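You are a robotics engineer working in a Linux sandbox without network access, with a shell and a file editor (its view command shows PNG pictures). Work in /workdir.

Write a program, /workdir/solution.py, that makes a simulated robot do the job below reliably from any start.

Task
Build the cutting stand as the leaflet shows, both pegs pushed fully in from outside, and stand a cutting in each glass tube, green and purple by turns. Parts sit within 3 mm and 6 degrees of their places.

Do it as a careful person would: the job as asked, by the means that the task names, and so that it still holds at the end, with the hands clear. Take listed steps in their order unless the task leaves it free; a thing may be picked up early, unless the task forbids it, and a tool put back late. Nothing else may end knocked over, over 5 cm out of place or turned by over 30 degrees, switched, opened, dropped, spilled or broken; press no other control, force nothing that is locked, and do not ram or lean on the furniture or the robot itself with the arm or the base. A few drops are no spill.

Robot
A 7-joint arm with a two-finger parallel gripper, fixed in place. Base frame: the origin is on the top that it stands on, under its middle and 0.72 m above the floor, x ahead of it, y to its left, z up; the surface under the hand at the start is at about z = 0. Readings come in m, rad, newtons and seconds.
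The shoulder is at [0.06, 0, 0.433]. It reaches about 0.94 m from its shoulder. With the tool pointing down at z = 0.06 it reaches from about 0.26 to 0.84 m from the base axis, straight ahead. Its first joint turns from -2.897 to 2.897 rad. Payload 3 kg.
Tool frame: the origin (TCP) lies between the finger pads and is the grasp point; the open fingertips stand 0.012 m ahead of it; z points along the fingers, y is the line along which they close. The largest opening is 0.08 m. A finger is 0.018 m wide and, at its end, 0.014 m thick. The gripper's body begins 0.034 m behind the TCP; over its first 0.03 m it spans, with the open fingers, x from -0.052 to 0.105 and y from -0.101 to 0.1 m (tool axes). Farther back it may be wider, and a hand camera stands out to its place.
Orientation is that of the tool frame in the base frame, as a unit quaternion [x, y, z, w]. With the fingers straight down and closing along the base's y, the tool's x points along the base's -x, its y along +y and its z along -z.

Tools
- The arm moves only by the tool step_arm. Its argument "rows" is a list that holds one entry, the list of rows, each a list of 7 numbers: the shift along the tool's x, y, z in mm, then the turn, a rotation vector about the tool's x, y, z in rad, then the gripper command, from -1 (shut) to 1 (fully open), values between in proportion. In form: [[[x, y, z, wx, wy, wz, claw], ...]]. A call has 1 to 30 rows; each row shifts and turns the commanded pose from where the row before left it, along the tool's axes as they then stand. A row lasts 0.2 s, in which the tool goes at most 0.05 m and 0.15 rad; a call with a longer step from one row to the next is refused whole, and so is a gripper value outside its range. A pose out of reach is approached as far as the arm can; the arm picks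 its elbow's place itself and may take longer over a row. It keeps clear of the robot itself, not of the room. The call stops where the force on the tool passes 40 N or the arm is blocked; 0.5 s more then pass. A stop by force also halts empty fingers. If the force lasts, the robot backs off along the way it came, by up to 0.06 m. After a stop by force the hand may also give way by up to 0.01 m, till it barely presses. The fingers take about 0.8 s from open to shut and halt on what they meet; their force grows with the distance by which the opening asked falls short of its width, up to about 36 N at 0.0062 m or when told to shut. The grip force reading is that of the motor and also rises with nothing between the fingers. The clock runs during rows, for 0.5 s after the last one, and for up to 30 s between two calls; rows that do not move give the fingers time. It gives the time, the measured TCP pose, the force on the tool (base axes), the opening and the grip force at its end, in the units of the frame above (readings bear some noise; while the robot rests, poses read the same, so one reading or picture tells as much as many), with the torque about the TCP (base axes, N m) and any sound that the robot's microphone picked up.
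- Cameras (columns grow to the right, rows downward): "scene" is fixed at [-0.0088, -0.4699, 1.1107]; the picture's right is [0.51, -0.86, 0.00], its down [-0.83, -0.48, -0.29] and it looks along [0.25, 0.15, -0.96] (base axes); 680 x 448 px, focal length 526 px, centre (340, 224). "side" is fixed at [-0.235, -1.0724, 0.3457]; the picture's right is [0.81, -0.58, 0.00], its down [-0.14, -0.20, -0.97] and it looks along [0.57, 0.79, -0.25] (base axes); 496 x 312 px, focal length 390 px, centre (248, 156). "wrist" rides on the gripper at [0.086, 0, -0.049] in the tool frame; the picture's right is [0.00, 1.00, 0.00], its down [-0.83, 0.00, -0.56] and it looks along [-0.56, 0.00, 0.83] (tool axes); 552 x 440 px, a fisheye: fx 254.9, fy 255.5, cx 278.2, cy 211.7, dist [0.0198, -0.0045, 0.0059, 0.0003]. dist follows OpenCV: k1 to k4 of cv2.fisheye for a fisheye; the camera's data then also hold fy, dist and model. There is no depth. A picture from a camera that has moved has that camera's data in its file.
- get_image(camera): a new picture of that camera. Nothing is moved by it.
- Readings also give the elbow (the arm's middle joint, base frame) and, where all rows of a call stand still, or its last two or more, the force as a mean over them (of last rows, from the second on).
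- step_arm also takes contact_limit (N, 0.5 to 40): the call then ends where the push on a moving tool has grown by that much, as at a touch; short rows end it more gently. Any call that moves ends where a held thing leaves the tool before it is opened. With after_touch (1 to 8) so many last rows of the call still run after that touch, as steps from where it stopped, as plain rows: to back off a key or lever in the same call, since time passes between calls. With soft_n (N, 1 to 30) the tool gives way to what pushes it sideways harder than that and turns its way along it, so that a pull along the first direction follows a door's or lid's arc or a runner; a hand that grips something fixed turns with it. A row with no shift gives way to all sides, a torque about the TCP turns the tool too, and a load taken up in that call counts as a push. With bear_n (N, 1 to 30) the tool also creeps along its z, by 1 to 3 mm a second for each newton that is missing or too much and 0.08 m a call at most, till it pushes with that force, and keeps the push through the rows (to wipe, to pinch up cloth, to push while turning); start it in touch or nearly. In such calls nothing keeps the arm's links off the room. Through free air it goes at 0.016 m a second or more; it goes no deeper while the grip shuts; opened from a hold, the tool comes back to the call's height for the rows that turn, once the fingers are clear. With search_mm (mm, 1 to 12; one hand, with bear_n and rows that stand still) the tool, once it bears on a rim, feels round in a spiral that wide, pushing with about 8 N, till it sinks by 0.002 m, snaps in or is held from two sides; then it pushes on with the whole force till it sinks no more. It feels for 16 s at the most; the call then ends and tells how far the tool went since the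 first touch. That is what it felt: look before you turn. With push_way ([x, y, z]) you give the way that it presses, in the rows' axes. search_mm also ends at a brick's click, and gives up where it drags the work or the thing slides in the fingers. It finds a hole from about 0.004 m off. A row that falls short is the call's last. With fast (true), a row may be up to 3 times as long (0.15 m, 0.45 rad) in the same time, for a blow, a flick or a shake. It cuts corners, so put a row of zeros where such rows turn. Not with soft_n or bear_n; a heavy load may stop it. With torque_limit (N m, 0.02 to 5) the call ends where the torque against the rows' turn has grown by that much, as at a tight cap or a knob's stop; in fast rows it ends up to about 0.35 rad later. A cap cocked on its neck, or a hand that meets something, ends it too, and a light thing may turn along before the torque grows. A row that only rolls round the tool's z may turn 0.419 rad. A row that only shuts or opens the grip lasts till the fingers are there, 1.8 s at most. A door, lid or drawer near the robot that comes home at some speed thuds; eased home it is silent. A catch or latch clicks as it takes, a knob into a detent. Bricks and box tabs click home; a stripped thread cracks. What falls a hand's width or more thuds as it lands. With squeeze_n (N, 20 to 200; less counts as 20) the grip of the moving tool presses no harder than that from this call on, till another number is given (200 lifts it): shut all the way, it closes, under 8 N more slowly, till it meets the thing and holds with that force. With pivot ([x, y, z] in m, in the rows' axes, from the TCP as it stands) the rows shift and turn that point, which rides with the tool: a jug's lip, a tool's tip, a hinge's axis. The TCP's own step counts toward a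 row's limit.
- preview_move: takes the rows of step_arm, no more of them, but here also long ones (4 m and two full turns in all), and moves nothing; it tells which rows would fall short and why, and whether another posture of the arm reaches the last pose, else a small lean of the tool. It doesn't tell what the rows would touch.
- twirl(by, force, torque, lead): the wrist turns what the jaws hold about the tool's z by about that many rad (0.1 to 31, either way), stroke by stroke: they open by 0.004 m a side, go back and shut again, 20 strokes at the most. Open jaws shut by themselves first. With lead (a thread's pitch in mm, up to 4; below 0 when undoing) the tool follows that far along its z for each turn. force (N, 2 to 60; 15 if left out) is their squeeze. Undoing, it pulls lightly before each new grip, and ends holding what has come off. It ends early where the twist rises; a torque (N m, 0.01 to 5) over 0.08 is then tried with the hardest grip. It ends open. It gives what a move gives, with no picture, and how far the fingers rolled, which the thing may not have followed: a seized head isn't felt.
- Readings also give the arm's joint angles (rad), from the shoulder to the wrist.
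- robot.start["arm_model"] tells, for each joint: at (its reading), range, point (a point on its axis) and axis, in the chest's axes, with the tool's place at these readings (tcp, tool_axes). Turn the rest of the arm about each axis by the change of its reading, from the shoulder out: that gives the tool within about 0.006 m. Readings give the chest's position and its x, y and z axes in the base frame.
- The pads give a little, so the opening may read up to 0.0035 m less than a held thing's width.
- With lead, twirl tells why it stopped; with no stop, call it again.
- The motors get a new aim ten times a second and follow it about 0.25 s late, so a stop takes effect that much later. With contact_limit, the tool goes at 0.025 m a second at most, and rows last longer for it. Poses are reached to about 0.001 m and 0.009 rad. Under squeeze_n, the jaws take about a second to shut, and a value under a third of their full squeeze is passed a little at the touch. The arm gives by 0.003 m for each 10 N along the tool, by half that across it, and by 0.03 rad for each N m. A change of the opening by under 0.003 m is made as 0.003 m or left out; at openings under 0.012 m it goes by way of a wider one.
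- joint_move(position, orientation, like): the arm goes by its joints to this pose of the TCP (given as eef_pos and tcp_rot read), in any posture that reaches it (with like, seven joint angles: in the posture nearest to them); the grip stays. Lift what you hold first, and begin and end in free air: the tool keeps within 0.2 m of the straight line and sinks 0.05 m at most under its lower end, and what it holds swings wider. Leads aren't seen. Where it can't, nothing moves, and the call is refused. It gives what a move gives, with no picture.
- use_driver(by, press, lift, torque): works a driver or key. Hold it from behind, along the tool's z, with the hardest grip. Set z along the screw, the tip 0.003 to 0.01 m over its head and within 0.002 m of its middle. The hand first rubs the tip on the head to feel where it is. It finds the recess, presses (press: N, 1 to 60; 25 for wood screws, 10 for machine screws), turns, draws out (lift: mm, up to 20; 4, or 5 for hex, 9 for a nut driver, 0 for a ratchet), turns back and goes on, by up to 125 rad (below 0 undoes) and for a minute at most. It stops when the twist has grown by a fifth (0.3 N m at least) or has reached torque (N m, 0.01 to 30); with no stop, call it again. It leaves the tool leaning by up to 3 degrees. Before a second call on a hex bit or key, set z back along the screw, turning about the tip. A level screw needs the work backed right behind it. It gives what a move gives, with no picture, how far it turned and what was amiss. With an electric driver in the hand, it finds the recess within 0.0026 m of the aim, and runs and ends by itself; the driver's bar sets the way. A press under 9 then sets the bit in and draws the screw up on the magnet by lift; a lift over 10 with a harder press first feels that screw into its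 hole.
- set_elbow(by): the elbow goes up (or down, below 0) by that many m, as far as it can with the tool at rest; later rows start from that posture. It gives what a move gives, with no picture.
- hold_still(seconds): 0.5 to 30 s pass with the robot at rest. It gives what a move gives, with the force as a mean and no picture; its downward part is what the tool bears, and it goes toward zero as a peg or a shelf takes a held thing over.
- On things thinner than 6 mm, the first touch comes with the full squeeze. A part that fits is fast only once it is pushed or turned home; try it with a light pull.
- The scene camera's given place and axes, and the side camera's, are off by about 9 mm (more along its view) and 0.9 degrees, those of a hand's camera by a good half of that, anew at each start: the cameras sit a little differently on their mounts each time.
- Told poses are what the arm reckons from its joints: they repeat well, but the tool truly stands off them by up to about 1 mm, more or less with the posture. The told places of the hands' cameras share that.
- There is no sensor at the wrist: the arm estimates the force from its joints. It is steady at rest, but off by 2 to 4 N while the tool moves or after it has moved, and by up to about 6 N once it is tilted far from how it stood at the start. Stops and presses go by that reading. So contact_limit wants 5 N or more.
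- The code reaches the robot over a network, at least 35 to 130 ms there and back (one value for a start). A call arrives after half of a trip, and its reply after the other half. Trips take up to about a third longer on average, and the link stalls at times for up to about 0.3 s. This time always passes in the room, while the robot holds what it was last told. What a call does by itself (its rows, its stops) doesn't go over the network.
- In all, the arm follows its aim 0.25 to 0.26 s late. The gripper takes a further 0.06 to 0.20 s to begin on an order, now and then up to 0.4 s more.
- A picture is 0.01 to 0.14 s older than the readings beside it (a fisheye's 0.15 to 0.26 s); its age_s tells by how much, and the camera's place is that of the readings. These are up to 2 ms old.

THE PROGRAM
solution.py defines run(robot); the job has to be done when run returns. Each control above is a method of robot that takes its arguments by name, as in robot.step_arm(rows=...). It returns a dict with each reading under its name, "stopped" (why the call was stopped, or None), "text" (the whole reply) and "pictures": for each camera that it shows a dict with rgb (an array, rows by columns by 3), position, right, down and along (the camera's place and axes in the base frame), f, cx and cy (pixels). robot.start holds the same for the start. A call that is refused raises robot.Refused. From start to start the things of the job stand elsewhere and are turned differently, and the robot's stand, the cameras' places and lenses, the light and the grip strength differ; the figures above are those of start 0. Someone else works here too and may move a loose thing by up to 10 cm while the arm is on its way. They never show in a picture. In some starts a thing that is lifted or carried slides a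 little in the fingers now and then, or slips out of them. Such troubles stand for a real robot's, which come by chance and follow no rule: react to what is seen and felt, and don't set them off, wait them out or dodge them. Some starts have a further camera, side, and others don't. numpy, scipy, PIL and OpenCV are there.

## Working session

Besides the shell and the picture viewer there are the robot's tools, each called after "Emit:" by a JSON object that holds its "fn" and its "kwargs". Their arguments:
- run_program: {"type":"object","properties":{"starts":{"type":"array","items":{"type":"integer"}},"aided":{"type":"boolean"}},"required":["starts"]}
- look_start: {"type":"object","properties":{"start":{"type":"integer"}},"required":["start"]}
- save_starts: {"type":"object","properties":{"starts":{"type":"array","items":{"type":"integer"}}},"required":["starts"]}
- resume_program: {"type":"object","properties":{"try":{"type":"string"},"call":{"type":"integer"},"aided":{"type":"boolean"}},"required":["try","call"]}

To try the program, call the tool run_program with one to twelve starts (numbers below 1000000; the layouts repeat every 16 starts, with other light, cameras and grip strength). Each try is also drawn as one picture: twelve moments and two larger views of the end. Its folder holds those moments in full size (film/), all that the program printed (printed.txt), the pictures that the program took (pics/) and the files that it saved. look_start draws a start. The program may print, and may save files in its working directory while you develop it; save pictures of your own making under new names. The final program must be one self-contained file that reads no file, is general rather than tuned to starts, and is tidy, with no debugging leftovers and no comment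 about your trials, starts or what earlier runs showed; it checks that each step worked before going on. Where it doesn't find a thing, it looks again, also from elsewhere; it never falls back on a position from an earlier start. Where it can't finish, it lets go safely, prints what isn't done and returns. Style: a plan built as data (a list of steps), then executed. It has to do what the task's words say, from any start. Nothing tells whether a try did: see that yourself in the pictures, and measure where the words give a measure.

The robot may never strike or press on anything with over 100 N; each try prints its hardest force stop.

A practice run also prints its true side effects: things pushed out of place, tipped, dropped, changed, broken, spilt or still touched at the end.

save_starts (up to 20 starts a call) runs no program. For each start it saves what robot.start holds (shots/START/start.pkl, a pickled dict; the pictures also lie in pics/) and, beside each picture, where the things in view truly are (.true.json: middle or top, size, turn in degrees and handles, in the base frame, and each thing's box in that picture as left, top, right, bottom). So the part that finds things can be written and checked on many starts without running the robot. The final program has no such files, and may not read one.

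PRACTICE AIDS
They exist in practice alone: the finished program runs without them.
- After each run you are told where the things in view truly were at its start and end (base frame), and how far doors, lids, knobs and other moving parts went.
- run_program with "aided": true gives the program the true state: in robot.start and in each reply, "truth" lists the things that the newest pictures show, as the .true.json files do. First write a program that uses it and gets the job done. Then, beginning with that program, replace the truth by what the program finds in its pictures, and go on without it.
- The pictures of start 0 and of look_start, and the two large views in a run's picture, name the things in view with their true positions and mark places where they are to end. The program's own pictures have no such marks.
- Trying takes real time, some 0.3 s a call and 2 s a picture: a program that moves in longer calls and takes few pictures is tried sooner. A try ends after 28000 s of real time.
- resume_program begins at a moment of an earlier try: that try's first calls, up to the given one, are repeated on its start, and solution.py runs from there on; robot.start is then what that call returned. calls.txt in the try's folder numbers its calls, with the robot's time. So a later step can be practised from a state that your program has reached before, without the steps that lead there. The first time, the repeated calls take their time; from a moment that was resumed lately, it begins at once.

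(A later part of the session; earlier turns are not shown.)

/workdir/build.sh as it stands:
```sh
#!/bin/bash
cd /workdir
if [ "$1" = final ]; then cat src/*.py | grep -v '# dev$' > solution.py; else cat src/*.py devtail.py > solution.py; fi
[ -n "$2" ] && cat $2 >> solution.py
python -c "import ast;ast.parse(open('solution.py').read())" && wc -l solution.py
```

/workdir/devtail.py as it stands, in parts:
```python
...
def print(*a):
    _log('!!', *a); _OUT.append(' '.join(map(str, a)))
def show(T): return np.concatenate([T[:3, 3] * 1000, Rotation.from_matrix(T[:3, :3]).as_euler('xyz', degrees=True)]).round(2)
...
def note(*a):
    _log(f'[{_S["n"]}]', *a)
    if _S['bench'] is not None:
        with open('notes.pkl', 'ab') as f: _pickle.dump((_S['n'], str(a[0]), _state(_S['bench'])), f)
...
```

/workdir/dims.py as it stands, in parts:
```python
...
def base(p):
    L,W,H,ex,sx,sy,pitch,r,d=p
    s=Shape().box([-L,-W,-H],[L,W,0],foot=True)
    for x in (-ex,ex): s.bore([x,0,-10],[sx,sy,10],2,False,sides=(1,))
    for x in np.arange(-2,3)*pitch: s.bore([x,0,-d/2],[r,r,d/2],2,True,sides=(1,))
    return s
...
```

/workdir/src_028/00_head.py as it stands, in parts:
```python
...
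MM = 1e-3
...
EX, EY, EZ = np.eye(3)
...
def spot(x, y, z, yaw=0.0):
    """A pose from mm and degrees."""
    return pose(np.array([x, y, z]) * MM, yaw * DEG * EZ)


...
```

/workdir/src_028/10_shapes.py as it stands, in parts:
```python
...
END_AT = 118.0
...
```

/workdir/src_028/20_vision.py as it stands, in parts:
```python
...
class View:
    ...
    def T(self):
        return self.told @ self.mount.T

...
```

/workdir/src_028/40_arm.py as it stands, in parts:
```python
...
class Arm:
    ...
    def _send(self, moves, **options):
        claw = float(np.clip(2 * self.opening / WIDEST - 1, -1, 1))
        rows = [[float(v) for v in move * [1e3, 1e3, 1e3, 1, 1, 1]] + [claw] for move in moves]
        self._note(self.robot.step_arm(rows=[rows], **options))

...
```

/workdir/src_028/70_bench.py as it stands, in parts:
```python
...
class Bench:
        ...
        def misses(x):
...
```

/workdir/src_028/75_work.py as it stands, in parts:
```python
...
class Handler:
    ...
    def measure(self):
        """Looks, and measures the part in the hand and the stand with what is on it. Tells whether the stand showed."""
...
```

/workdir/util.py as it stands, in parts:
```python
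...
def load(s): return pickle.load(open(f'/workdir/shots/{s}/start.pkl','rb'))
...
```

```bash
cd /workdir && cat src/30_reach.py | sed -n 1,295p | head -150; ls tries 2>/dev/null | tail -20; ls; cat lg.sh
```

```text
# ---------------------------------------------------------------- the arm's geometry

SHOULDER = np.array([0.06, 0.0, 0.433])
UPPER_ARM, FOREARM = np.array([0.0825, 0, 0.316]), np.array([-0.0825, 0, 0.384])
WRIST_OFFSET, HAND_LENGTH = 0.088, 0.207
Q_LOW = np.array([-2.862, -1.727, -2.862, 0.105, -2.862, -0.575, -3.647])
Q_HIGH = np.array([2.862, 1.727, 2.862, 3.036, 2.862, 3.124, 2.076])
# Balls that cover the links: link, place in its axes, radius (mm).
BALLS = np.array([
    [0, 0, 0, -170, 62], [0, 0, -25, -100, 66], [0, 0, -62, -30, 66], [0, 0, -66, 0, 64],
    [1, 0, 66, 0, 64], [1, 0, 62, 30, 66], [1, 0, 25, 100, 66], [1, 0, 0, 160, 62],
    [2, -82, 0, -100, 62], [2, -50, 25, -55, 64], [2, 0, 56, 0, 58],
    [3, 0, -56, 0, 58], [3, -50, -25, 55, 64], [3, -82, 0, 100, 62],
    [4, 0, 0, -235, 60], [4, 0, 42, -185, 54], [4, 0, 76, -135, 40], [4, 0, 84, -85, 40], [4, 0, 76, -40, 46],
    [4, 0, 70, 0, 54],
    [5, 0, 5, 0, 56], [5, -44, 0, -5, 58], [5, -88, 0, -10, 54], [5, -88, 0, 40, 50]])
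BALL_LINK, BALL_AT, BALL_RADIUS = BALLS[:, 0], BALLS[:, 1:4] * MM, BALLS[:, 4] * MM


def about(axis, angle):
    """Rotation matrices about one of the three axes."""
    R = np.zeros(np.shape(angle) + (3, 3))
    i, j = (axis + 1) % 3, (axis + 2) % 3
    R[..., axis, axis] = 1
    R[..., i, i] = R[..., j, j] = np.cos(angle)
    R[..., j, i], R[..., i, j] = np.sin(angle), -np.sin(angle)
    return R


def wrap(angle, middle=0.0):
    return (angle - middle + np.pi) % (2 * np.pi) - np.pi + middle


def forward(q):
    """The tool's pose and the middles of the balls, for a stack of postures."""
    turns = [about(2, q[..., 0])]
    for joint in range(1, 7):
        turns.append(turns[-1] @ about(1 if joint % 2 else 2, q[..., joint]))
    elbow = SHOULDER + turns[2] @ UPPER_ARM
    wrist = elbow + turns[3] @ FOREARM
    tool = pose(wrist - WRIST_OFFSET * turns[5][..., 0] + HAND_LENGTH * turns[6][..., 2])
    tool[..., :3, :3] = turns[6]
    origins = [SHOULDER, SHOULDER, elbow, elbow, wrist, wrist]
    return tool, np.stack([origins[link] + turns[link] @ at for link, at in zip(BALL_LINK, BALL_AT)], -2)


def postures(T, last=np.linspace(Q_LOW[6] + 0.02, Q_HIGH[6] - 0.02, 100)):
    """The postures that reach a pose of the tool, at these angles of the last joint."""
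    R6 = T[:3, :3] @ about(2, -last)
    span = T[:3, 3] - HAND_LENGTH * T[:3, 2] + WRIST_OFFSET * R6[..., 0] - SHOULDER
    a, b = np.linalg.norm(UPPER_ARM), np.linalg.norm(FOREARM)
    straight = np.arctan2(UPPER_ARM[0], UPPER_ARM[2]) - np.arctan2(FOREARM[0], FOREARM[2])
    found = []
    with np.errstate(invalid="ignore"):
        q4 = straight + np.arccos(((span ** 2).sum(-1) - a * a - b * b) / (2 * a * b))
        span4 = UPPER_ARM @ about(1, q4) + FOREARM
        span6 = np.einsum("nji,nj->ni", R6, span)
        swing = np.arccos(span4[:, 2] / np.hypot(span6[:, 0], span6[:, 2]))
        for side in (1, -1):
            q6 = wrap(np.arctan2(-span6[:, 0], span6[:, 2]) + side * swing, 1.27)
            span5 = np.einsum("nij,nj->ni", about(1, q6), span6)
            q5 = wrap(np.arctan2(span4[:, 1], span4[:, 0]) - np.arctan2(span5[:, 1], span5[:, 0]))
            R3 = R6 @ about(1, -q6) @ about(2, -q5) @ about(1, -q4)
            for lean in (1, -1):
                q1 = np.arctan2(lean * R3[:, 1, 2], lean * R3[:, 0, 2])
                q3 = np.arctan2(lean * R3[:, 2, 1], -lean * R3[:, 2, 0])
                found.append(np.stack([q1, lean * np.arccos(R3[:, 2, 2].clip(-1, 1)), q3, q4, q5, q6, last], -1))
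        q = np.concatenate(found)
        return q[((q > Q_LOW) & (q < Q_HIGH)).all(-1)]


def strain(q):
    """How awkward postures are: near a joint's limit, stretched out, or twisted away from elbow-up."""
    spare = np.minimum(q - Q_LOW, Q_HIGH - q)
    spare[..., 3] = np.minimum(3 * (Q_HIGH[3] - q[..., 3]), q[..., 3] - 0.6)
    return (8 * (np.maximum(0.4 - spare, 0) ** 2).sum(-1) + 0.25 * q[..., 2] ** 2 + 0.12 * q[..., 4] ** 2
            + 0.4 * np.maximum(np.abs(q[..., 0]) - 2.0, 0))


def follow(q, poses):
    """The posture q and those that follow it along these poses; None where the arm can't go on smoothly."""
    path = [q]
    for T in poses:
        options = postures(T, q[6] + np.linspace(-0.5, 0.5, 41))
        jump = np.linalg.norm(options - q, axis=-1)
        if not len(options) or jump.min() > 0.9:
            return None
        q = options[np.argmin(jump + 0.3 * strain(options))]
        path.append(q)


def spare_reach(poses):
    """By how much poses are within reach, by a quick test that passes all that the arm can reach, and some more."""
    span = poses[..., :3, 3] - HAND_LENGTH * poses[..., :3, 2] - SHOULDER
    along = (span * poses[..., :3, 2]).sum(-1)
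    across = np.sqrt(np.maximum((span ** 2).sum(-1) - along ** 2, 0))
    return np.minimum(0.718 - np.hypot(along, across - WRIST_OFFSET), np.hypot(along, across + WRIST_OFFSET) - 0.22)


def line_up(corners, shift=0.012, turn=0.1):
    """Poses close together along the straight ways from each of these poses to the next."""
    poses = [corners[0][None]]
    for A, B in zip(corners, corners[1:]):
        distance, angle = gap(A, B)
        count = int(np.ceil(max(distance / shift, angle / turn, 1e-6)))
        poses.append(blend(A, B, np.arange(1, count + 1) / count))
    return np.concatenate(poses)


# ---------------------------------------------------------------- free room

FAR = 0.03      # gaps are measured up to this
ARM_MARGIN, SWING_MARGIN = 0.012, 0.025
LEAST_GAP = {"mounting": 3.0, "leaflet": 4.0, "counter": 8.0, "cutting": -9.0}     # mm; leaves may be brushed


def placed(poses, shape):
    """Middles, axes and half sizes of a shape's blocks at each of these poses."""
    blocks = np.array(shape.blocks)
    middle = np.einsum("kij,mj->kmi", poses[:, :3, :3], blocks[:, :3]) + poses[:, None, :3, 3]
    return (middle.reshape(-1, 3), np.repeat(poses[:, :3, :3], len(blocks), 0), np.tile(blocks[:, 3:], (len(poses), 1)))


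def block_gaps(a, b):
    """At least how far blocks are apart, pair by pair, by their separating axes."""
    (middle_a, axes_a, half_a), (middle_b, axes_b, half_b) = a, b
    R = axes_a.transpose(0, 2, 1) @ axes_b
    t = np.einsum("nki,nk->ni", axes_a, middle_b - middle_a)
    size, i, j = np.abs(R), [1, 2, 0], [2, 0, 1]
    faces_a = np.abs(t) - half_a - np.einsum("nij,nj->ni", size, half_b)
    faces_b = np.abs(np.einsum("nij,ni->nj", R, t)) - half_b - np.einsum("nij,ni->nj", size, half_a)
    crossed = (np.abs(t[:, j, None] * R[:, i] - t[:, i, None] * R[:, j])
               - half_a[:, i, None] * size[:, j] - half_a[:, j, None] * size[:, i]
               - half_b[:, None, i] * size[:, :, j] - half_b[:, None, j] * size[:, :, i])
    sine = np.sqrt(np.maximum(1 - R ** 2, 1e-9))
    crossed = np.where(sine > 0.05, crossed / sine, -1).reshape(-1, 9)
    return np.hstack([faces_a, faces_b, crossed]).max(1)


def ball_gaps(middles, radii, blocks):
    """Gaps between balls (..., balls, 3) and blocks, as (..., balls, blocks)."""
    centre, axes, half = blocks
    off = np.abs(np.einsum("...nk,nki->...ni", middles[..., None, :] - centre, axes)) - half
    return np.linalg.norm(np.maximum(off, 0), axis=-1) - radii[:, None]


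class Room:
ba0.py
ba1.py
build.sh
cal0.npy
cal7.npy
dev.py
devtail.py
dims.py
dims2.py
dims3.py
ed.py
fit7.pkl
kin.py
lg.sh
lib0.py
mkres.py
ov.py
pics
py
restore.py
runs
scenecal.pkl
sheet.py
shots
solution.py
src
src_008
src_018
src_024
src_028
start0
t1.py
t10.py
t11.py
t12.py
t13.py
t14.py
t15.py
t16.py
t17.py
t18.py
t19.py
t2.py
t20.py
t21.py
t22.py
t23.py
t24.py
t25.py
t26.py
t27.py
t28.py
t29.py
t3.py
t30.py
t31.py
t32.py
t33.py
t34.py
t35.py
t36.py
t37.py
t38.py
t39.py
t4.py
t40.py
t41.py
t42.py
t43.py
t44.py
t45.py
t46.py
t47.py
t48.py
t49.py
t5.py
t50.py
t51.py
t6.py
t7.py
t8.py
t9.py
top.py
util.py
v
x1.py
x2.py
x3.py
x4.py
x5.py
x6.py
#!/bin/bash
# lg.sh run from to : compact log
f=$(ls -d /workdir/runs/$1*|head -1); f=$( [ -f $f/log.txt ] && echo $f/log.txt || echo $f/printed.txt )
sed -E 's/t=[0-9.]+ step_arm stopped: stopped in (row [0-9]+): the force on the tool changed.*got/STOP \1/; s/Match\(share=([0-9]\.[0-9]{1,2})[0-9]*, count=([0-9]+)\)/\1 \2/; s/Match\(share=np.float64\(([0-9]\.[0-9]{1,2})[0-9]*\), count=([0-9]+)\)/\1 \2/; s/ +/ /g; s/\[ /[/g; s/ \]/]/g' $f | awk -v a=${2:-0} -v b=${3:-99999} '{ if (match($0,/^ ?\[[0-9]+\]/)) { n=substr($0,RSTART,RLENGTH); gsub(/[^0-9]/,"",n); n+=0 } if (n>=a && n<=b) print }'
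```

```bash
cd /workdir && ./lg.sh 028_start2 40 130 | cut -c1-170
```

```text
[43] search base True [259.75 -280.7 22. 0. 0. -100.3]
[43] === step end in the base t 88.6 cpu 28
[43] take end True (np.float64(0.6), array([0., 0., 86., 180., 15., -90.]))
[46] recognise end 0.78 88 [0.32 1.03 -0.24 0.15 0.02 -0.52]
[49] width 0.0121 squeeze 26.4 off [0.01 -0.04 -0.45 0. 0.11 -0.09]
[54] held 0.94 93 [-0.06 0.1 0.2 0.34 -0.13 0.35]
[54] stand 0.91 179 False [260.04 -280.04 21.55 -0.31 0.05 -100.18] lean -0.0
[55] gate 18.0 tip 0 [0. 0. 0.]
[56] land [-0.3 -2.68]
[57] land [-1.46 2.93]
[58] land [-0.85 1.19]
[59] land [-0.49 0.96]
[60] land [2.82 -0.]
[61] land [-0.14 -2.]
[62] land [-0.84 1.2]
[63] land [-1.79 1.34]
[64] held 0.93 92 [-0.1 0.07 0.26 0.34 -0.09 0.38]
[64] stand 0.94 168 False [259.93 -280.02 21.72 -0.44 0.05 -100.18] lean 0.0
[64] before [-0.48 0.27 -0.55]
[65] land [0.07 -2.37]
[66] land [0.34 -2.06]
[67] land [0.9 1.87]
[68] land [-1.04 1.36]
[69] land [-1.39 1.61]
[70] land [0.31 -2.37]
[71] land [-0.04 -2.13]
[72] land [-0.04 -2.12]
[73] held 0.9 92 [-0.13 0.01 0.31 0.31 -0.06 0.42]
[73] stand 0.94 172 False [260.07 -280.13 21.97 -0.19 -0.01 -100.23] lean -0.0
[73] before [-0.05 -0.73 -0.35]
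[74] land [-0.06 1.28]
[75] land [-0.77 1.76]
[76] land [1.8 -0.55]
[77] land [0.59 1.08]
[78] land [0.48 1.68]
[79] land [1.86 -0.85]
[80] land [0.38 2.28]
[81] land [-1.04 0.6]
[82] held 0.94 93 [0.02 0.14 0.16 0.38 -0.15 0.32]
[82] stand 0.94 168 False [259.91 -280.3 21.78 -0.42 0.08 -100.2] lean 0.0
[82] before [-0.33 0.12 0.92]
 [83] STOP row 2 touch F=[0.6, 1.9, 0.4]
[85] held 0.93 89 [-0.01 0.07 0.13 0.28 -0.11 0.4]
[85] stand 0.94 166 False [259.8 -280.09 21.77 -0.31 0.01 -100.2] lean 0.0
[85] inside [-0.45 -0.2 -0.36]
[85] gate 18.0 tip 0 [0. 0. 0.]
[86] land [-1.6 0.98]
[87] land [-1.45 -0.31]
[88] land [-1.81 -0.06]
[89] land [-0.72 0.75]
[90] land [1.01 -2.01]
[91] land [-0.97 0.39]
[92] land [-0.96 0.39]
[93] land [2.01 1.98]
[94] held 0.88 93 [-0.25 -0.02 0.3 0.29 -0.03 0.42]
[94] stand 0.95 170 False [259.89 -279.92 21.74 -0.41 0.07 -100.19] lean -0.0
[94] before [1.17 0.55 0.38]
[95] land [-1.45 -0.61]
[96] land [-1.5 -0.31]
[97] land [-1.21 -0.25]
[98] land [-0.31 -0.09]
[99] held 0.92 93 [-0.19 -0.01 0.26 0.3 -0.05 0.43]
[99] stand 0.96 168 False [260.06 -280.37 21.94 -0.45 0.05 -100.17] lean -0.0
[99] before [-0.29 -0.49 -0.44]
[100] land [1.07 -0.06]
[101] land [1.02 0.24]
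[102] land [0.99 -0.09]
[103] held 0.92 92 [-0.29 -0.05 0.34 0.28 0. 0.45]
[103] stand 0.94 171 False [259.94 -280.34 21.75 -0.41 0.05 -100.2] lean 0.0
[103] before [0.52 -0.17 -0.1]
 [104] STOP row 2 touch F=[1.4, 2.3, 0.3]
[106] held 0.86 95 [-0.56 -0.06 0.16 0.19 0.06 0.52]
[106] stand 0.94 170 False [259.75 -280.08 21.85 -0.35 0.02 -100.21] lean -0.0
[106] inside [0.11 0.16 -0.32]
[106] gate 18.0 tip 0 [-0.27 0.24 0.]
[107] land [0.41 -0.9]
[108] held 0.92 93 [-0.46 0.08 0.05 0.31 0.01 0.36]
[108] stand 0.94 172 False [259.84 -280.11 21.7 -0.43 0.06 -100.21] lean 0.0
[108] before [0.42 -0.72 0.3]
[109] land [0.8 -1.32]
[110] land [1.81 1.63]
[111] land [-1.2 -0.05]
[112] land [-1.2 -0.06]
[113] land [-0.9 0.]
[114] held 0.89 93 [-0.6 -0.06 0.21 0.26 0.08 0.44]
[114] stand 0.96 168 False [259.93 -280.28 21.79 -0.47 0.07 -100.21] lean 0.0
[114] before [-0.26 -0.15 -0.18]
 [115] STOP row 2 touch F=[-0.6, 1.3, 1.3]
[117] held 0.87 87 [-0.35 -0.13 0.21 0.14 -0. 0.54]
[117] stand 0.94 167 False [259.81 -280.16 22. -0.27 -0.01 -100.24] lean -0.0
[117] inside [-0.69 0.44 -0.83]
[117] gate 18.0 tip 0 [0.04 -0.51 0.]
[118] land [-0.36 -0.09]
[119] held 0.84 93 [-0.51 -0.1 0.12 0.21 0.03 0.5]
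[119] stand 0.94 172 False [259.9 -280.18 21.84 -0.43 0.07 -100.21] lean -0.0
[119] before [0.12 -0.21 0.62]
 [120] STOP row 2 touch F=[1.0, 1.5, 0.0]
[122] held 0.86 89 [-0.13 -0.15 0.42 0.06 -0.09 0.62]
[122] stand 0.94 164 False [259.94 -280.28 21.76 -0.33 0.04 -100.23] lean -0.0
[122] inside [-0.58 -0.93 -1.05]
[122] gate 18.0 tip 0 [0.38 0.49 0.]
[123] land [-0.99 0.23]
[124] land [-1.05 0.54]
[125] land [-1.1 0.84]
[126] land [0.52 -1.32]
[127] land [-1.59 2.28]
[128] land [0.71 -0.68]
[129] held 0.83 93 [-0.21 -0.08 0.44 0.26 -0.06 0.44]
[129] stand 0.95 171 False [259.78 -280.33 21.72 -0.36 0.03 -100.17] lean -0.0
[129] before [0.68 -0.23 0.07]
[130] land [-0.84 -1.72]
```

```bash
cd /workdir && ./lg.sh 028_start2 130 262 | grep -v 'land\|stand\|STOP' | cut -c1-150 | grep -v held; cat mkres.py restore.py x6.py; grep -l "search_mm" runs/*/calls.txt | head -20
```

```text
[133] before [0.49 0.08 -0.16]
[136] inside [0.4 0.93 -1.44]
[136] gate 18.0 tip 0 [-0.71 -0.13 0.]
[138] before [0.52 0.39 -0.3]
[147] before [-0.47 -0.08 -0.1]
[150] inside [-1.66 -0.39 -1.27]
[150] gate 18.0 tip 0 [0.68 -0.43 0.]
[159] before [1.28 -0.03 0.17]
[168] before [0.12 0.22 0.04]
[171] inside [0.38 -0.84 -1.53]
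[171] gate 18.0 tip 0 [-0.23 0.85 0.]
[174] before [0.05 -0.49 -0.12]
[177] inside [-0.88 0.85 -1.59]
[177] gate 18.0 tip 0 [-0.44 -0.85 0.]
[181] before [0.77 -0.4 0.02]
[184] before [0.29 0.08 0.16]
[187] inside [-0.17 -0.85 -1.71]
[187] gate 18.0 tip 0 [0.96 0.35 0.]
[192] before [0.13 0.26 0.36]
[195] inside [0.29 1.06 -2.23]
[195] gate 18.0 tip 0 [-1. 0.41 0.]
[198] before [0.33 -0.67 0.24]
[203] before [0.51 -0.04 0.8]
[206] inside [-0.61 0.48 -2.24]
[206] gate 18.0 tip 0 [0.48 -1.03 0.]
[209] before [0.21 -0.03 -0.4]
[212] inside [0.55 -0.84 -2.75]
[215] home [0.74 -0.6 14.66]
[218] home [0.81 -0.2 14.72]
[221] home [0.89 -0.92 14.77]
[224] sight end 0.41 92 [-0.11 -0.06 -0.02 0.07 -0.1 0.05]
[227] sight end 0.36 67 [-0.34 -0.1 0.01 0.05 -0.71 0.63]
[230] sight end 0.22 79 [-0.08 -0.03 0.02 0.01 0.05 0.28]
[233] sight end 0.29 59 [-0.12 0.03 0.01 0.03 -0.42 0.18]
[233] === step end in the base t 307.6 cpu 40
[239] candidate end 0.3 0.32 122 [239.92 -396.62 21.96 1.58 0.17 -102.04]
[239] candidate end 0.78 0.84 162 [289.7 -390.37 25.86 -164.29 79.54 172.54]
[239] candidate end 0.62 0.66 155 [293.29 -387.36 19.03 -120.45 86.56 -149.17]
[239] candidate end 0.47 0.51 135 [283.53 -369.88 5.12 127.89 89.16 97.29]
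[239] candidate end 0.29 0.30 158 [376.73 -492.08 42.4 0.55 0.65 176.97]
[239] candidate end 0.29 0.31 159 [376.72 -492.09 42.4 -0.58 -0.65 -3.02]
[239] candidate end 0.31 0.33 173 [367.42 -525.12 40.65 -0.04 0.45 95.65]
[239] candidate end 0.31 0.33 173 [367.42 -525.12 40.65 0.04 -0.45 -84.35]
[239] candidate end 0.3 0.32 140 [370.66 -502.53 18.56 0.58 0.28 91.93]
[239] candidate end 0.3 0.32 140 [370.66 -502.53 18.56 -0.58 -0.28 -88.07]
[239] candidate end 0.29 0.31 148 [389.63 -513.66 15.52 -1.87 -0.27 176.04]
[239] candidate end 0.29 0.31 148 [389.62 -513.66 15.53 1.86 0.27 -3.96]
[239] candidate end 0.29 0.31 136 [369.25 -499.3 31.03 -0.12 -0.42 88.06]
[239] search end True [289.7 -390.37 25.86 -164.29 79.54 172.54]
[239] take end True (np.float64(0.4), array([0., 0., 86., 180., 30., -90.]))
[242] recognise end 0.85 63 [-0.06 1.35 -0.2 -0.21 0.18 0.08]
[245] width 0.0121 squeeze 26.4 off [0.03 0.66 -0.36 -0.08 0.12 0.32]
[251] gate 18.0 tip 0 [0. 0. 0.]
[255] before [-0.09 0.39 0.28]
[257] inside [-0.54 -0.33 -4.78]
[260] home [0.01 -0.72 0.01]
"""python mkres.py run n extra.py : dev build that restores the bench as noted at call n, then runs go(worker) of extra.py"""
import sys,pickle,base64,subprocess,glob
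run,n,extra=sys.argv[1],int(sys.argv[2]),sys.argv[3]
f=open(sorted(glob.glob(f'/workdir/runs/{run}*/notes.pkl'))[0],'rb'); N=[]
while True:
    try: N.append(pickle.load(f))
    except Exception: break
st=[x for x in N if x[0]<=n][-1]
print('state from note',st[0],st[1])
code=f'''
import base64 as _b64
_STATE=_pickle.loads(_b64.b64decode({base64.b64encode(pickle.dumps(st[2]))!r}))
'''+open('/workdir/restore.py').read()+open(extra).read()
open('/tmp/extra_res.py','w').write(code)
subprocess.run(['/workdir/build.sh','dev','/tmp/extra_res.py'])
def restore(robot):
    r = robot.hold_still(seconds=0.5)
    robot.start = dict(r); robot.start['pictures'] = {c: robot.get_image(camera=c)['pictures'][c] for c in ('wrist', 'scene')}
    arm = Arm(robot); bench = Bench(arm); w = Builder(bench)
    for k, T in _STATE['mounts'].items(): arm.mounts[k].T = T
    pool = [bench.board, bench.tray, bench.base, bench.leaflet, bench.counter] + bench.parts + bench.bodies
    by = {'hand': arm.hand, 'board': bench.board, 'tray': bench.tray, 'base': bench.base, None: None}
    every = []; bench.bodies = []
    for (name, kind, col, W, T, par), known in zip(_STATE['bodies'], _STATE['known']):
        c = [b for b in pool if b.name == name]
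        if c: b = c[0]; pool.remove(b)
        else: b = Body(name, cutting_shape(), kind=kind, colour=col); bench.parts.append(b)
        b.T, b.parent = T, by[par]; every.append(b)
        if known: bench.bodies.append(b)
        if par == 'hand': w.part = b
    arm.opening = _STATE['opening']; w.anchor = _STATE['anchor']; w.way_out = _STATE['way_out']
    if _STATE['grip']: w.grip = Grip(*_STATE['grip'])
    for k, T in _STATE['homes']: w.homes[every[k]] = T
    _S['bench'] = bench; _S['worker'] = w
    return w
def carry_on(w, stages=99):
    i, j = _STATE['step']
    for stage in ([PLAN[i][j:]] + PLAN[i + 1:])[:stages]:
        if work_through(stage, w): print('FAILED'); break
def go(w): carry_on(w)
def _run(robot):
    go(restore(robot))
def truths(robot, cams=('wrist', 'scene')):
    out = {}
    for c in cams:
        for t in robot.get_image(camera=c).get('truth', []):
            out[(t['name'], tuple(t['centre']))] = t
    return list(out.values())
def _run(robot):
    w = Builder(Bench(Arm(robot))); b = w.bench
    checkpoint(w, PLAN[0][0])
    b.survey()
    goal = moved(b.levelled(b.base) @ turned(-35 * DEG), [0.085, 0, 0])
    w.drag(b.base, Planner(b, b.base).slide(grips('base'), goal))
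    w.tidy_up()
    print(show(b.base.T))
```

```bash
cd /workdir && sed -n 150,295p src/30_reach.py; cat t51.py; ls runs | tail -30
```

```text
class Room:
    """The blocks of these bodies, to be kept clear of."""

    def __init__(self, bodies):
        parts = [placed(body.at()[None], body.shape) for body in bodies]
        self.blocks = tuple(np.concatenate(column) for column in zip(*parts))
        self.extent = np.einsum("nij,nj->ni", np.abs(self.blocks[1]), self.blocks[2])
        self.kinds = np.array([body.kind for body in bodies for _ in body.shape.blocks])
        self.least = np.array([LEAST_GAP.get(kind, 0.7) * MM for kind in self.kinds])

    def gaps(self, poses, shape, far=FAR):
        """For a shape at each of these poses, the gap to each block of the room, up to far."""
        middle, axes, half = placed(poses, shape)
        extent = np.einsum("nij,nj->ni", np.abs(axes), half) + far
        near = np.ones((len(middle), len(self.extent)), bool)
        for axis in range(3):
            near &= np.abs(middle[:, axis, None] - self.blocks[0][:, axis]) < extent[:, axis, None] + self.extent[:, axis]
        mine, theirs = np.nonzero(near)
        gaps = np.full(near.shape, far)
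        gaps[mine, theirs] = block_gaps((middle[mine], axes[mine], half[mine]), [c[theirs] for c in self.blocks])
        return gaps.reshape(len(poses), -1, len(self.extent)).min(1).clip(None, far)

    def tightness(self, poses, shape, exempt=None):
        """A cost for each pose that grows as the shape comes near to blocks, and is infinite where it's too near.

        exempt gives for each block a gap that is accepted as it is.
        """
        chunks = np.array_split(poses, len(poses) // 800 + 1)
        gaps = np.concatenate([self.gaps(chunk, shape, 0.016) for chunk in chunks if len(chunk)] or [self.least[None][:0]])
        if exempt is not None:
            gaps[gaps >= exempt] = FAR
        cost = np.where(self.kinds == "cutting", 0.5 - gaps / 0.008, 1 - (gaps - self.least) / 0.007).clip(0) ** 2
        return np.where((gaps < self.least).any(1), np.inf, cost.sum(1))

    def gap(self, poses, shape):
        return self.gaps(poses, shape).min(1)

    def arm_gap(self, q, loads):
        """For a stack of postures, the least gap round the arm's links: to the room, to each other and to the loads.

        loads lists the shapes that go with the tool, each with its pose in the tool's axes.
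        """
        tool, balls = forward(q)
        column, inner, outer, wrist = BALL_LINK <= 1, BALL_LINK <= 2, BALL_LINK >= 2, BALL_LINK >= 4
        apart = np.linalg.norm(balls[:, column, None] - balls[:, None, wrist], axis=-1)
        least = (apart - BALL_RADIUS[column, None] - BALL_RADIUS[wrist]).min((1, 2)) + 0.01
        tall = self.blocks[0][:, 2] + self.extent[:, 2] > balls[:, outer, 2].min() - BALL_RADIUS.max() - FAR
        gaps = ball_gaps(balls[:, outer], BALL_RADIUS[outer], [c[tall] for c in self.blocks])
        least = np.minimum(least, gaps.min((1, 2), initial=FAR))
        for shape, T in loads:
            back = inv(tool @ T)
            local = np.einsum("kij,knj->kni", back[:, :3, :3], balls[:, inner]) + back[:, None, :3, 3]
            least = np.minimum(least, ball_gaps(local, BALL_RADIUS[inner], placed(np.eye(4)[None], shape)).min((1, 2)))
        return least

    def load_gap(self, tools, loads):
        return np.min([self.gap(tools @ T, shape) for shape, T in loads], 0)

    def posture_gap(self, q, loads):
        return np.minimum(self.load_gap(forward(q)[0], loads), self.arm_gap(q, loads))

    def posture_path(self, corners, loads, near=None):
        """The easiest postures along these poses of the tool that keep clear, with their cost; or (inf, None)."""
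        options = postures(corners[0])
        cost = strain(options) + (0 if near is None else 0.12 * np.abs(options - near).sum(-1))
        options, cost = options[np.argsort(cost)], np.sort(cost)
        poses = line_up(corners, 0.05, 0.3)[1:]
        for _ in range(6):
            if not len(options):
                break
            if self.arm_gap(options[:1], loads)[0] > ARM_MARGIN:
                path = follow(options[0], poses)
                if path is not None and self.arm_gap(path, loads).min() > ARM_MARGIN:
                    return cost[0] - strain(path[0]) + strain(path).max(), path
            other = np.abs(options - options[0]).max(-1) > 0.5
            options, cost = options[other], cost[other]
        return np.inf, None

    def swing_clear(self, a, b, loads):
        """Whether the arm can go straight by its joints from one posture to another."""
        q = np.linspace(a, b, int(np.abs(b - a).max() / 0.035) + 3)
        places = forward(q)[0][:, :3, 3]
        share = np.clip((places - places[0]) @ unit(places[-1] - places[0]), 0, np.linalg.norm(places[-1] - places[0]))
        stray = np.linalg.norm(places - places[0] - share[:, None] * unit(places[-1] - places[0]), axis=-1)
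        if stray.max() > 0.17 or places[:, 2].min() < places[[0, -1], 2].min() - 0.035:
            return False
        gaps, gone = self.posture_gap(q, loads), np.abs(q - a).max(-1)
        leeway = np.minimum(gaps[0] + 0.05 * gone, gaps[-1] + 0.05 * gone[::-1]) - 0.002
        return bool((gaps >= np.minimum(SWING_MARGIN, leeway)).all())

    def exits(self, q, loads):
        """Postures in freer air, near and far, that the tool reaches from this one on a straight line."""
        tool, found = forward(q)[0], []
        ways = [EZ, -tool[:3, 2]] + [unit(up * EZ + heading(turn * DEG)) for up in (2, 0.6) for turn in range(0, 360, 45)]
        lines = pose(np.arange(27)[:, None] * 0.01 * np.array(ways)[:, None]) @ tool
        gaps = self.load_gap(lines.reshape(-1, 4, 4), loads).reshape(len(ways), -1)
        for length in (6, 15, 26):
            least = gaps[:, :length + 1].min(1)
            cost = np.array(ways) @ -EZ - 150 * gaps[:, length] - 60 * least
            for index in np.argsort(cost):
                path = follow(q, lines[index, length % 5 + 5:length + 1:5]) if least[index] > min(gaps[0, 0] - MM, 0.005) else None
                if path is not None and self.arm_gap(path[1:], loads).min() > ARM_MARGIN:
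                    found.append(path[-1])
                    break
        return found

    def shortest(self, first, stops, last, loads, barred):
        """The shortest way by these stops from the first of the first postures to the last of the last; or None."""
        nodes, queue, reached = [*first, *stops, *last], [(0.0, 0, 0, False, [])], set()
        while queue:
            length, i, j, straight, legs = heapq.heappop(queue)
            if j in reached or any(np.abs(np.array([nodes[i], nodes[j]]) - leg).max() < 0.1 for leg in barred if j):
                continue
            if j and not straight and not self.swing_clear(nodes[i], nodes[j], loads):
                continue
            reached.add(j)
            if j == len(nodes) - 1:
                return [(nodes[k], straight) for k, straight in legs]
            for k in set(range(len(nodes))) - reached:
                tight = j == 0 and k < len(first) or k == len(nodes) - 1 and j >= len(nodes) - len(last)
                for straight in {False, tight}:
                    cost = np.abs(nodes[k] - nodes[j]).max() * (1 + 4 * straight) + 0.5 + 2 * straight
                    heapq.heappush(queue, (length + cost, j, k, straight, legs + [(k, straight)]))
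        return None

    def route(self, start, goal, loads, barred):
        """A short way from one posture to another that has none of the barred legs; None if there is none.

        Each leg is a posture, and whether it takes a careful straight move of the tool, as in a tight spot.
        """
        legs = self.shortest([start], [], [goal], loads, barred)
        if legs:
            return legs
        first, last = [start] + self.exits(start, loads), self.exits(goal, loads) + [goal]
        hubs = [np.array([np.arctan2(*(forward(q)[0][:3, 3] - SHOULDER)[1::-1]).clip(-2.6, 2.6), -0.2, 0, 2.15, 0, 1.19, q[6]])
                for q in (start, goal)]
        known, draw = np.array(first + hubs + last), np.random.default_rng(len(barred))
        stops = np.array(hubs + [(a + b) / 2 for a in first[-2:] for b in last[-3:-1]])
        for count in (0, 80, 400):
            a, b = known[draw.integers(len(known), size=(2, count))]
            more = a + draw.uniform(size=(count, 1)) ** 2 * (b - a) + draw.normal(scale=0.3, size=(count, 7))
            stops = np.concatenate([stops, more.clip(Q_LOW + 0.1, Q_HIGH - 0.1)])
            legs = self.shortest(first, stops[self.posture_gap(stops, loads) >= SWING_MARGIN], last, loads, barred)
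            if legs:
                return legs
        return None
import glob,re,collections,numpy as np
H=collections.defaultdict(list)
for f in sorted(glob.glob('runs/02[48]_start*/log.txt')):
    step=None; L=open(f).read().split('\n'); stop=False
    for i,l in enumerate(L):
        m=re.search(r'=== step (.*?) t ',l)
        if m: step=m.group(1).split(' in ')[0].split(' on ')[0]
        m=re.search(r'gate ([\d.]+) tip (\d)',l)
        if m: gate=round(float(m.group(1))); tip=int(m.group(2)); stop=False
        if 'STOP' in l: stop=True
        m=re.search(r'inside \[(.*)\]',l)
        if m and 'cutting' not in step:
            v=np.array(m.group(1).split(),float).reshape(-1,3)[tip]
            d=v[2] if 'peg' not in step else abs(v[0])*(1 if True else 1)
            H[step,gate].append((round(d,1),stop))
for k,v in H.items():
    if 'peg' in k[0]: continue
    print(k,' '.join('%.1f%s'%(a,'*' if b else '') for a,b in sorted(v)))
021_start12
021_start5
021_start9
022_start1
022_start12
022_start5
023_start17
023_start21
023_start9
024_start0
024_start1
024_start14
024_start4
024_start5
024_start7
024_start8
024_start9
025_start13
025_start6
026_start13
026_start6
027_start0
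028_start0
028_start10
028_start11
028_start13
028_start15
028_start2
028_start3
028_start6
```

```bash
cd /workdir && cat > x7.py <<'EOF'
def go(w):
    arm = w.arm
    w.measure()
    goal = spot(END_AT, 0, 0)
    def rep(tag):
        w.measure()
        note(tag, 'misses', w.misses(goal).ravel() / MM, 'base', show(w.base.T), 'F', arm.force)
    rep('start')
    arm._send(np.zeros((2, 6)), bear_n=6, search_mm=2.5, push_way=(-EZ @ arm.T[:3, :3]).tolist())
    arm.aim = arm.T
    rep('felt')
EOF
python mkres.py 028_start2 85 x7.py; sed -n 80,90p runs/028_start2/calls.txt
```

```text
2851 solution.py
state from note 85   gate
80 143.6 s step_arm
81 145.0 s step_arm
82 145.1 s get_image
83 146.5 s step_arm
84 147.3 s step_arm
85 147.4 s get_image
86 148.8 s step_arm
87 150.2 s step_arm
88 151.6 s step_arm
89 153.0 s step_arm
90 154.4 s step_arm
```

Emit:
{"fn": "resume_program", "kwargs": {"try": "028_start2", "call": 85}}

```text
start 2: the program ran to its end; ended at 156 s after 8 calls; force stops 0; side effects: cs end0 is still touched; picture: runs/029_start2/film.png
truly, at the start (base frame, m): cutting stand base middle [0.241, -0.281, 0.011], turned -89.0 degrees; stand end middle [0.365, -0.058, 0.067], turned -88.0 degrees; cross peg middle [0.168, -0.065, 0.015], turned 122.0 degrees; stand end middle [0.285, -0.061, 0.067], turned -88.0 degrees; cross peg middle [0.213, -0.063, 0.015], turned 122.0 degrees; lower rail middle [0.277, 0.028, 0.02], turned 2.0 degrees; top rail middle [0.273, 0.115, 0.02], turned 2.0 degrees; glass tube middle [0.22, -0.56, 0.066], turned -93.0 degrees; mint cutting middle [0.308, -0.546, 0.013], turned 121.0 degrees; glass tube middle [0.217, -0.61, 0.066], turned -93.0 degrees; inch plant cutting middle [0.28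, -0.743, 0.012], turned -5.0 degrees; glass tube middle [0.214, -0.66, 0.066], turned -93.0 degrees; mint cutting middle [0.334, -0.617, 0.086], turned -93.0 degrees; glass tube middle [0.211, -0.71, 0.066], turned -93.0 degrees; inch plant cutting middle [0.383, -0.792, 0.013], turned 152.0 degrees; glass tube middle [0.208, -0.76, 0.066], turned -93.0 degrees
truly, at the end (base frame, m): cutting stand base middle [0.259, -0.281, 0.011], turned -100.0 degrees; stand end middle [0.238, -0.398, 0.064], turned 81.0 degrees; cross peg middle [0.168, -0.065, 0.015], turned 133.0 degrees; stand end middle [0.285, -0.061, 0.067], turned -88.0 degrees; cross peg middle [0.213, -0.063, 0.015], turned 133.0 degrees; lower rail middle [0.277, 0.028, 0.02], turned 2.0 degrees; top rail middle [0.273, 0.115, 0.02], turned 2.0 degrees; glass tube middle [0.22, -0.56, 0.066], turned -93.0 degrees; mint cutting middle [0.308, -0.546, 0.013], turned 121.0 degrees; glass tube middle [0.217, -0.61, 0.066], turned -93.0 degrees; inch plant cutting middle [0.28, -0.743, 0.012], turned -5.0 degrees; glass tube middle [0.214, -0.66, 0.066], turned -93.0 degrees; mint cutting middle [0.334, -0.617, 0.086], turned -93.0 degrees; glass tube middle [0.211, -0.71, 0.066], turned -93.0 degrees; inch plant cutting middle [0.383, -0.792, 0.013], turned 152.0 degrees; glass tube middle [0.208, -0.76, 0.066], turned -93.0 degrees
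0 messages; last:  real 18
```

```bash
cd /workdir && cat runs/029_start2/log.txt; ./py - <<'EOF'
import pickle
f=open('runs/029_start2/rec.pkl','rb')
while True:
    try: n,kw,o=pickle.load(f)
    except Exception: break
    if n=='step_arm' and 'search_mm' in kw: print(o['text'])
EOF
```

```text
[4]     held 0.92 89 [ 0.05  0.13  0.06  0.34 -0.14  0.32]
[4]     stand 0.94 167 False [ 259.83 -280.17   21.69   -0.32   -0.01 -100.18] lean 0.0
[5]     held 0.91 89 [ 0.01  0.07  0.1   0.3  -0.15  0.37]
[5]     stand 0.94 167 False [ 259.84 -280.17   21.7    -0.31   -0.01 -100.19] lean -0.0
[5] start misses [-0.39 -0.09 17.59] base [ 259.84 -280.17   21.7    -0.31   -0.01 -100.19] F [0.7 1.7 0. ]
  [6] STOP row 2: it sank and bears again, or is held from two sides; the commanded pose is now the measured one F=[0.3, 0.3, -0.1]
[8]     held 0.9 82 [-0.22  0.03  0.24  0.29 -0.06  0.38]
[8]     stand 0.9 165 False [ 259.52 -280.61   22.03   -0.33    0.04 -100.3 ] lean -0.0
[8] felt misses [ 0.57  0.77 -0.42] base [ 259.52 -280.61   22.03   -0.33    0.04 -100.3 ] F [ 0.   0.1 -0.4]
time_s: 155.2
eef_pos: [0.2385, -0.3982, 0.1077]
tcp_rot: [0.082, 0.988, -0.004, 0.131]
force: [0.3, 0.3, -0.1]
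mean force: [0.54, 1.79, 3.48]
ft_torque: [-0.02, -0.09, 0.12]
width: 0.0121
grasp_force: 25.4
joint angles: [-1.745, 0.529, 0.51, 2.602, 0.195, -0.031, -1.339]
elbow: [0.061, -0.225, 0.6691]
joints allow a turn about the tool's z of: [4.189, -3.491]
the tool went since the first touch: [-0.0006, -0.0015, -0.018]
chest position: [-0.0, 0.0001, 0.4329]
chest axes: [[1.0, 0.0, 0.0], [0.0, 1.0, 0.0], [0.0, 0.0, 1.0]]
stopped in row 2: it sank and bears again, or is held from two sides; the commanded pose is now the measured one
```

```bash
cd /workdir && ./py t51.py; ./lg.sh 028_start3 | grep -v 'land\|stand' | awk '/top rail on/{c++} c>=1' | head -60 | cut -c1-170
```

```text
('end', 18) -17.8 -5.6 -5.6 -5.6 -5.6 -5.6 -5.5 -5.5 -5.4 -5.3 -5.3 -5.2 -5.2 -5.2 -5.2 -5.1 -5.1 -5.1 -5.1 -5.0 -5.0 -5.0 -4.9 -4.9 -4.8 -4.7 -4.6 -4.5 -4.5 -4.5 -4.4 -4.4 -2.8* -2.2* -2.2* -1.7* -1.6* -1.5* -1.4* -1.3* -1.0* -0.9* -0.8* -0.7* -0.6* -0.5* -0.5* -0.4* -0.4* -0.4* -0.4* -0.4* -0.4* -0.3* -0.3* -0.3* -0.3* -0.3* -0.2* -0.2* -0.2* -0.2* -0.2* -0.2* -0.2* -0.2* -0.1* -0.1* -0.1* -0.1* 0.0* 0.0* -0.0* -0.0* 0.0* 0.1* 0.1* 0.2* 0.2* 0.2* 0.2* 0.2* 0.3* 0.3* 0.3* 0.3* 0.3* 0.4* 0.4* 0.4* 0.4* 0.4* 0.4* 0.4* 0.4* 0.4* 0.5* 0.5* 0.5* 0.7* 20.9* 21.0* 21.2* 22.5*
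('lower rail', 77) -6.3 -6.3 -6.2 -5.8 -5.8 -5.8 -5.7 -5.6 -5.5 -5.3 -5.3 -5.1 -5.0 -4.9 -4.9 -4.9 -4.8 -4.8 -4.7 -4.6 -4.6 -4.6 -4.6 -4.6 -4.5 -4.5 -4.4 -4.3 -4.3 -3.8 -3.2 -2.0 -1.8 -1.6 -1.4 -1.1 -1.0 -0.9 -0.9 -0.9* -0.8 -0.8 -0.8 -0.8 -0.6 -0.5 -0.5 -0.5 -0.2 -0.1* -0.0 0.1 0.1 0.2 0.2 0.3* 0.3* 0.3* 0.4 0.4 0.5* 0.6* 0.7* 0.8* 1.1* 1.1* 1.6* 1.7*
('lower rail', 42) -6.5 -6.1 -5.9 -5.8 -5.8 -5.6 -5.6 -5.6 -5.5 -5.4 -5.3 -5.3 -5.3 -5.2 -5.2 -5.1 -5.1 -5.0 -5.0 -4.9 -4.8 -4.8 -4.7 -4.7 -4.6 -4.6 -4.5 -4.4 -4.4 -4.2 -4.0 -3.9
('top rail', 35) -6.0 -5.8 -5.7 -5.7 -5.6 -5.6 -5.5 -5.4 -5.4 -5.4 -5.4 -5.2 -5.2 -5.2 -5.2 -5.2 -5.2 -5.1 -5.0 -5.0 -4.9 -4.9 -4.9 -4.7 -4.5 -4.4 -4.3 -4.3 -4.2 -4.2 -2.6 -2.5 -2.3 -2.0 -2.0 -1.5 -1.3 -1.3 -0.8 -0.7* -0.4 -0.2* 0.4* 1.1*
[134] === step top rail on the ends t 224.2 cpu 39
[134] take top rail True (np.float64(0.7), array([16. , 0. , 6.03, 180. , -20. , 0.]))
[138] recognise top rail 0.99 194 [-0.27 -0.28 0.46 -0.14 0.02 -0.02]
[141] width 0.0558 squeeze 37.2 off [-0.16 0.48 -0.48 -0.16 0.03 0.09]
[147] held 0.61 116 [0.06 0.16 0.71 -0.07 -0.31 0.03]
[148] gate 35.0 tip 1 [0. 0. 0.]
[150] held 0.6 118 [0.05 0.15 0.73 -0.05 -0.28 0.05]
[150] before [-0.33 0.19 0.44 -0.34 0.21 0.72]
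[152] held 0.66 111 [-0.13 0.14 0.75 -0.06 -0.28 0.05]
[152] inside [-0.49 0.46 3.51 -0.33 0.4 -5.03]
[152] gate 35.0 tip 0 [0. 0. 0.]
[157] held 0.8 112 [-0.52 0.12 0.53 -0.1 -0.26 0.04]
[157] before [0.74 0.34 -0.38 0.71 0.2 0.42]
[159] held 0.79 112 [-0.55 0.11 0.57 -0.13 -0.23 0.03]
[159] before [-0.2 -0.02 -0.33 -0.21 0.09 -0.05]
[161] held 0.65 105 [-0.13 0.17 -0.02 0. -0.34 0.06]
[161] inside [-0.47 0.08 -2.65 -0.22 -0. -13.45]
 [162] STOP row 2 touch F=[1.3, 1.1, -1.8]
[164] held 0.69 94 [0.44 0.2 0.73 -0.04 -3.41 0.03]
[164] home [-0.78 0.36 34.69 0.1 0.17 14.32]
 [165] STOP row 1 touch F=[0.8, 0.0, -2.0]
[167] held 0.69 91 [0.39 0.17 0.87 -0.08 -4.09 0.04]
[167] home [-0.92 0.39 34.43 -0.02 -0.05 13.84]
 [168] STOP row 1 touch F=[-0.2, 0.7, -0.1]
[170] held 0.71 91 [0.39 0.18 0.94 -0.09 -4.29 0.03]
[170] home [-0.92 0.11 33.5 -0.07 -0.13 13.46]
[179] search base True [349.49 313.69 22. 0. 0. 84.78]
[182] sight top rail 0.42 176 [-0.36 -0.26 22.03 -0.02 0.22 0.2]
[186] sight top rail 0.35 203 [-0.13 0.26 12.61 -0.11 0.05 -0.11]
[190] sight top rail 0.38 202 [-0.01 -0.52 -0.18 0.49 0.03 -0.04]
[199] search base False [349.29 313.65 21.33 -0.19 -0.22 85.12]
[205] search base False [349.29 313.65 21.33 -0.19 -0.22 85.12]
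!! top rail on the ends: the base has moved
[205] === step top rail on the ends t 325.6 cpu 53
!! Traceback (most recent call last):
 File "solution.py", line 2730, in work_through
 step.action(builder, step)
 ~~~~~~~~~~~^^^^^^^^^^^^^^^
 File "solution.py", line 2592, in install
 self.inspect(self.occupant(step), step)
 ~~~~~~~~~~~~^^^^^^^^^^^^^^^^^^^^^^^^^^^
 File "solution.py", line 2647, in inspect
 off = measured()
 File "solution.py", line 2644, in measured
 self.sight(part, axis)
 ~~~~~~~~~~^^^^^^^^^^^^
 File "solution.py", line 2625, in sight
 ~~~~~~~~~~~~~~~^^
 if not self.measure():
 ~~~~~~~~~~~~^^
 File "solution.py", line 2212, in measure
 match, jumped = track(base, bench.levelled(base), PLACED, jumps, [view], bench.bodies, riders)
 ~~~~~^^^^^^^^^^^^^^^^^^^^^^^^^^^^^^^^^^^^^^^^^^^^^^^^^^^^^^^^^^^^^^^^^^^^^^^^^
 File "solution.py", line 692, in track
 jump = jumps[np.argmax(sweep(body, jumps, views, bodies) * np.linspace(1, 0.85, len(jumps)))]
 ~~~~~^^^^^^^^^^^^^^^^^^^^^^^^^^^^
 File "solution.py", line 532, in sweep
 pieces = thinned(np.concatenate([view.edges(b, bodies) for b in bodies if body in b.chain()]), 120)
 ~~~~~~~~~~~~~~^^^^^^^^^^^^^^^^^^^^^^^^^^^^^^^^^^^^^^^^^^^^^^^^^^^^^^^^^^^^^^
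ValueError: need at least one array to concatenate
```

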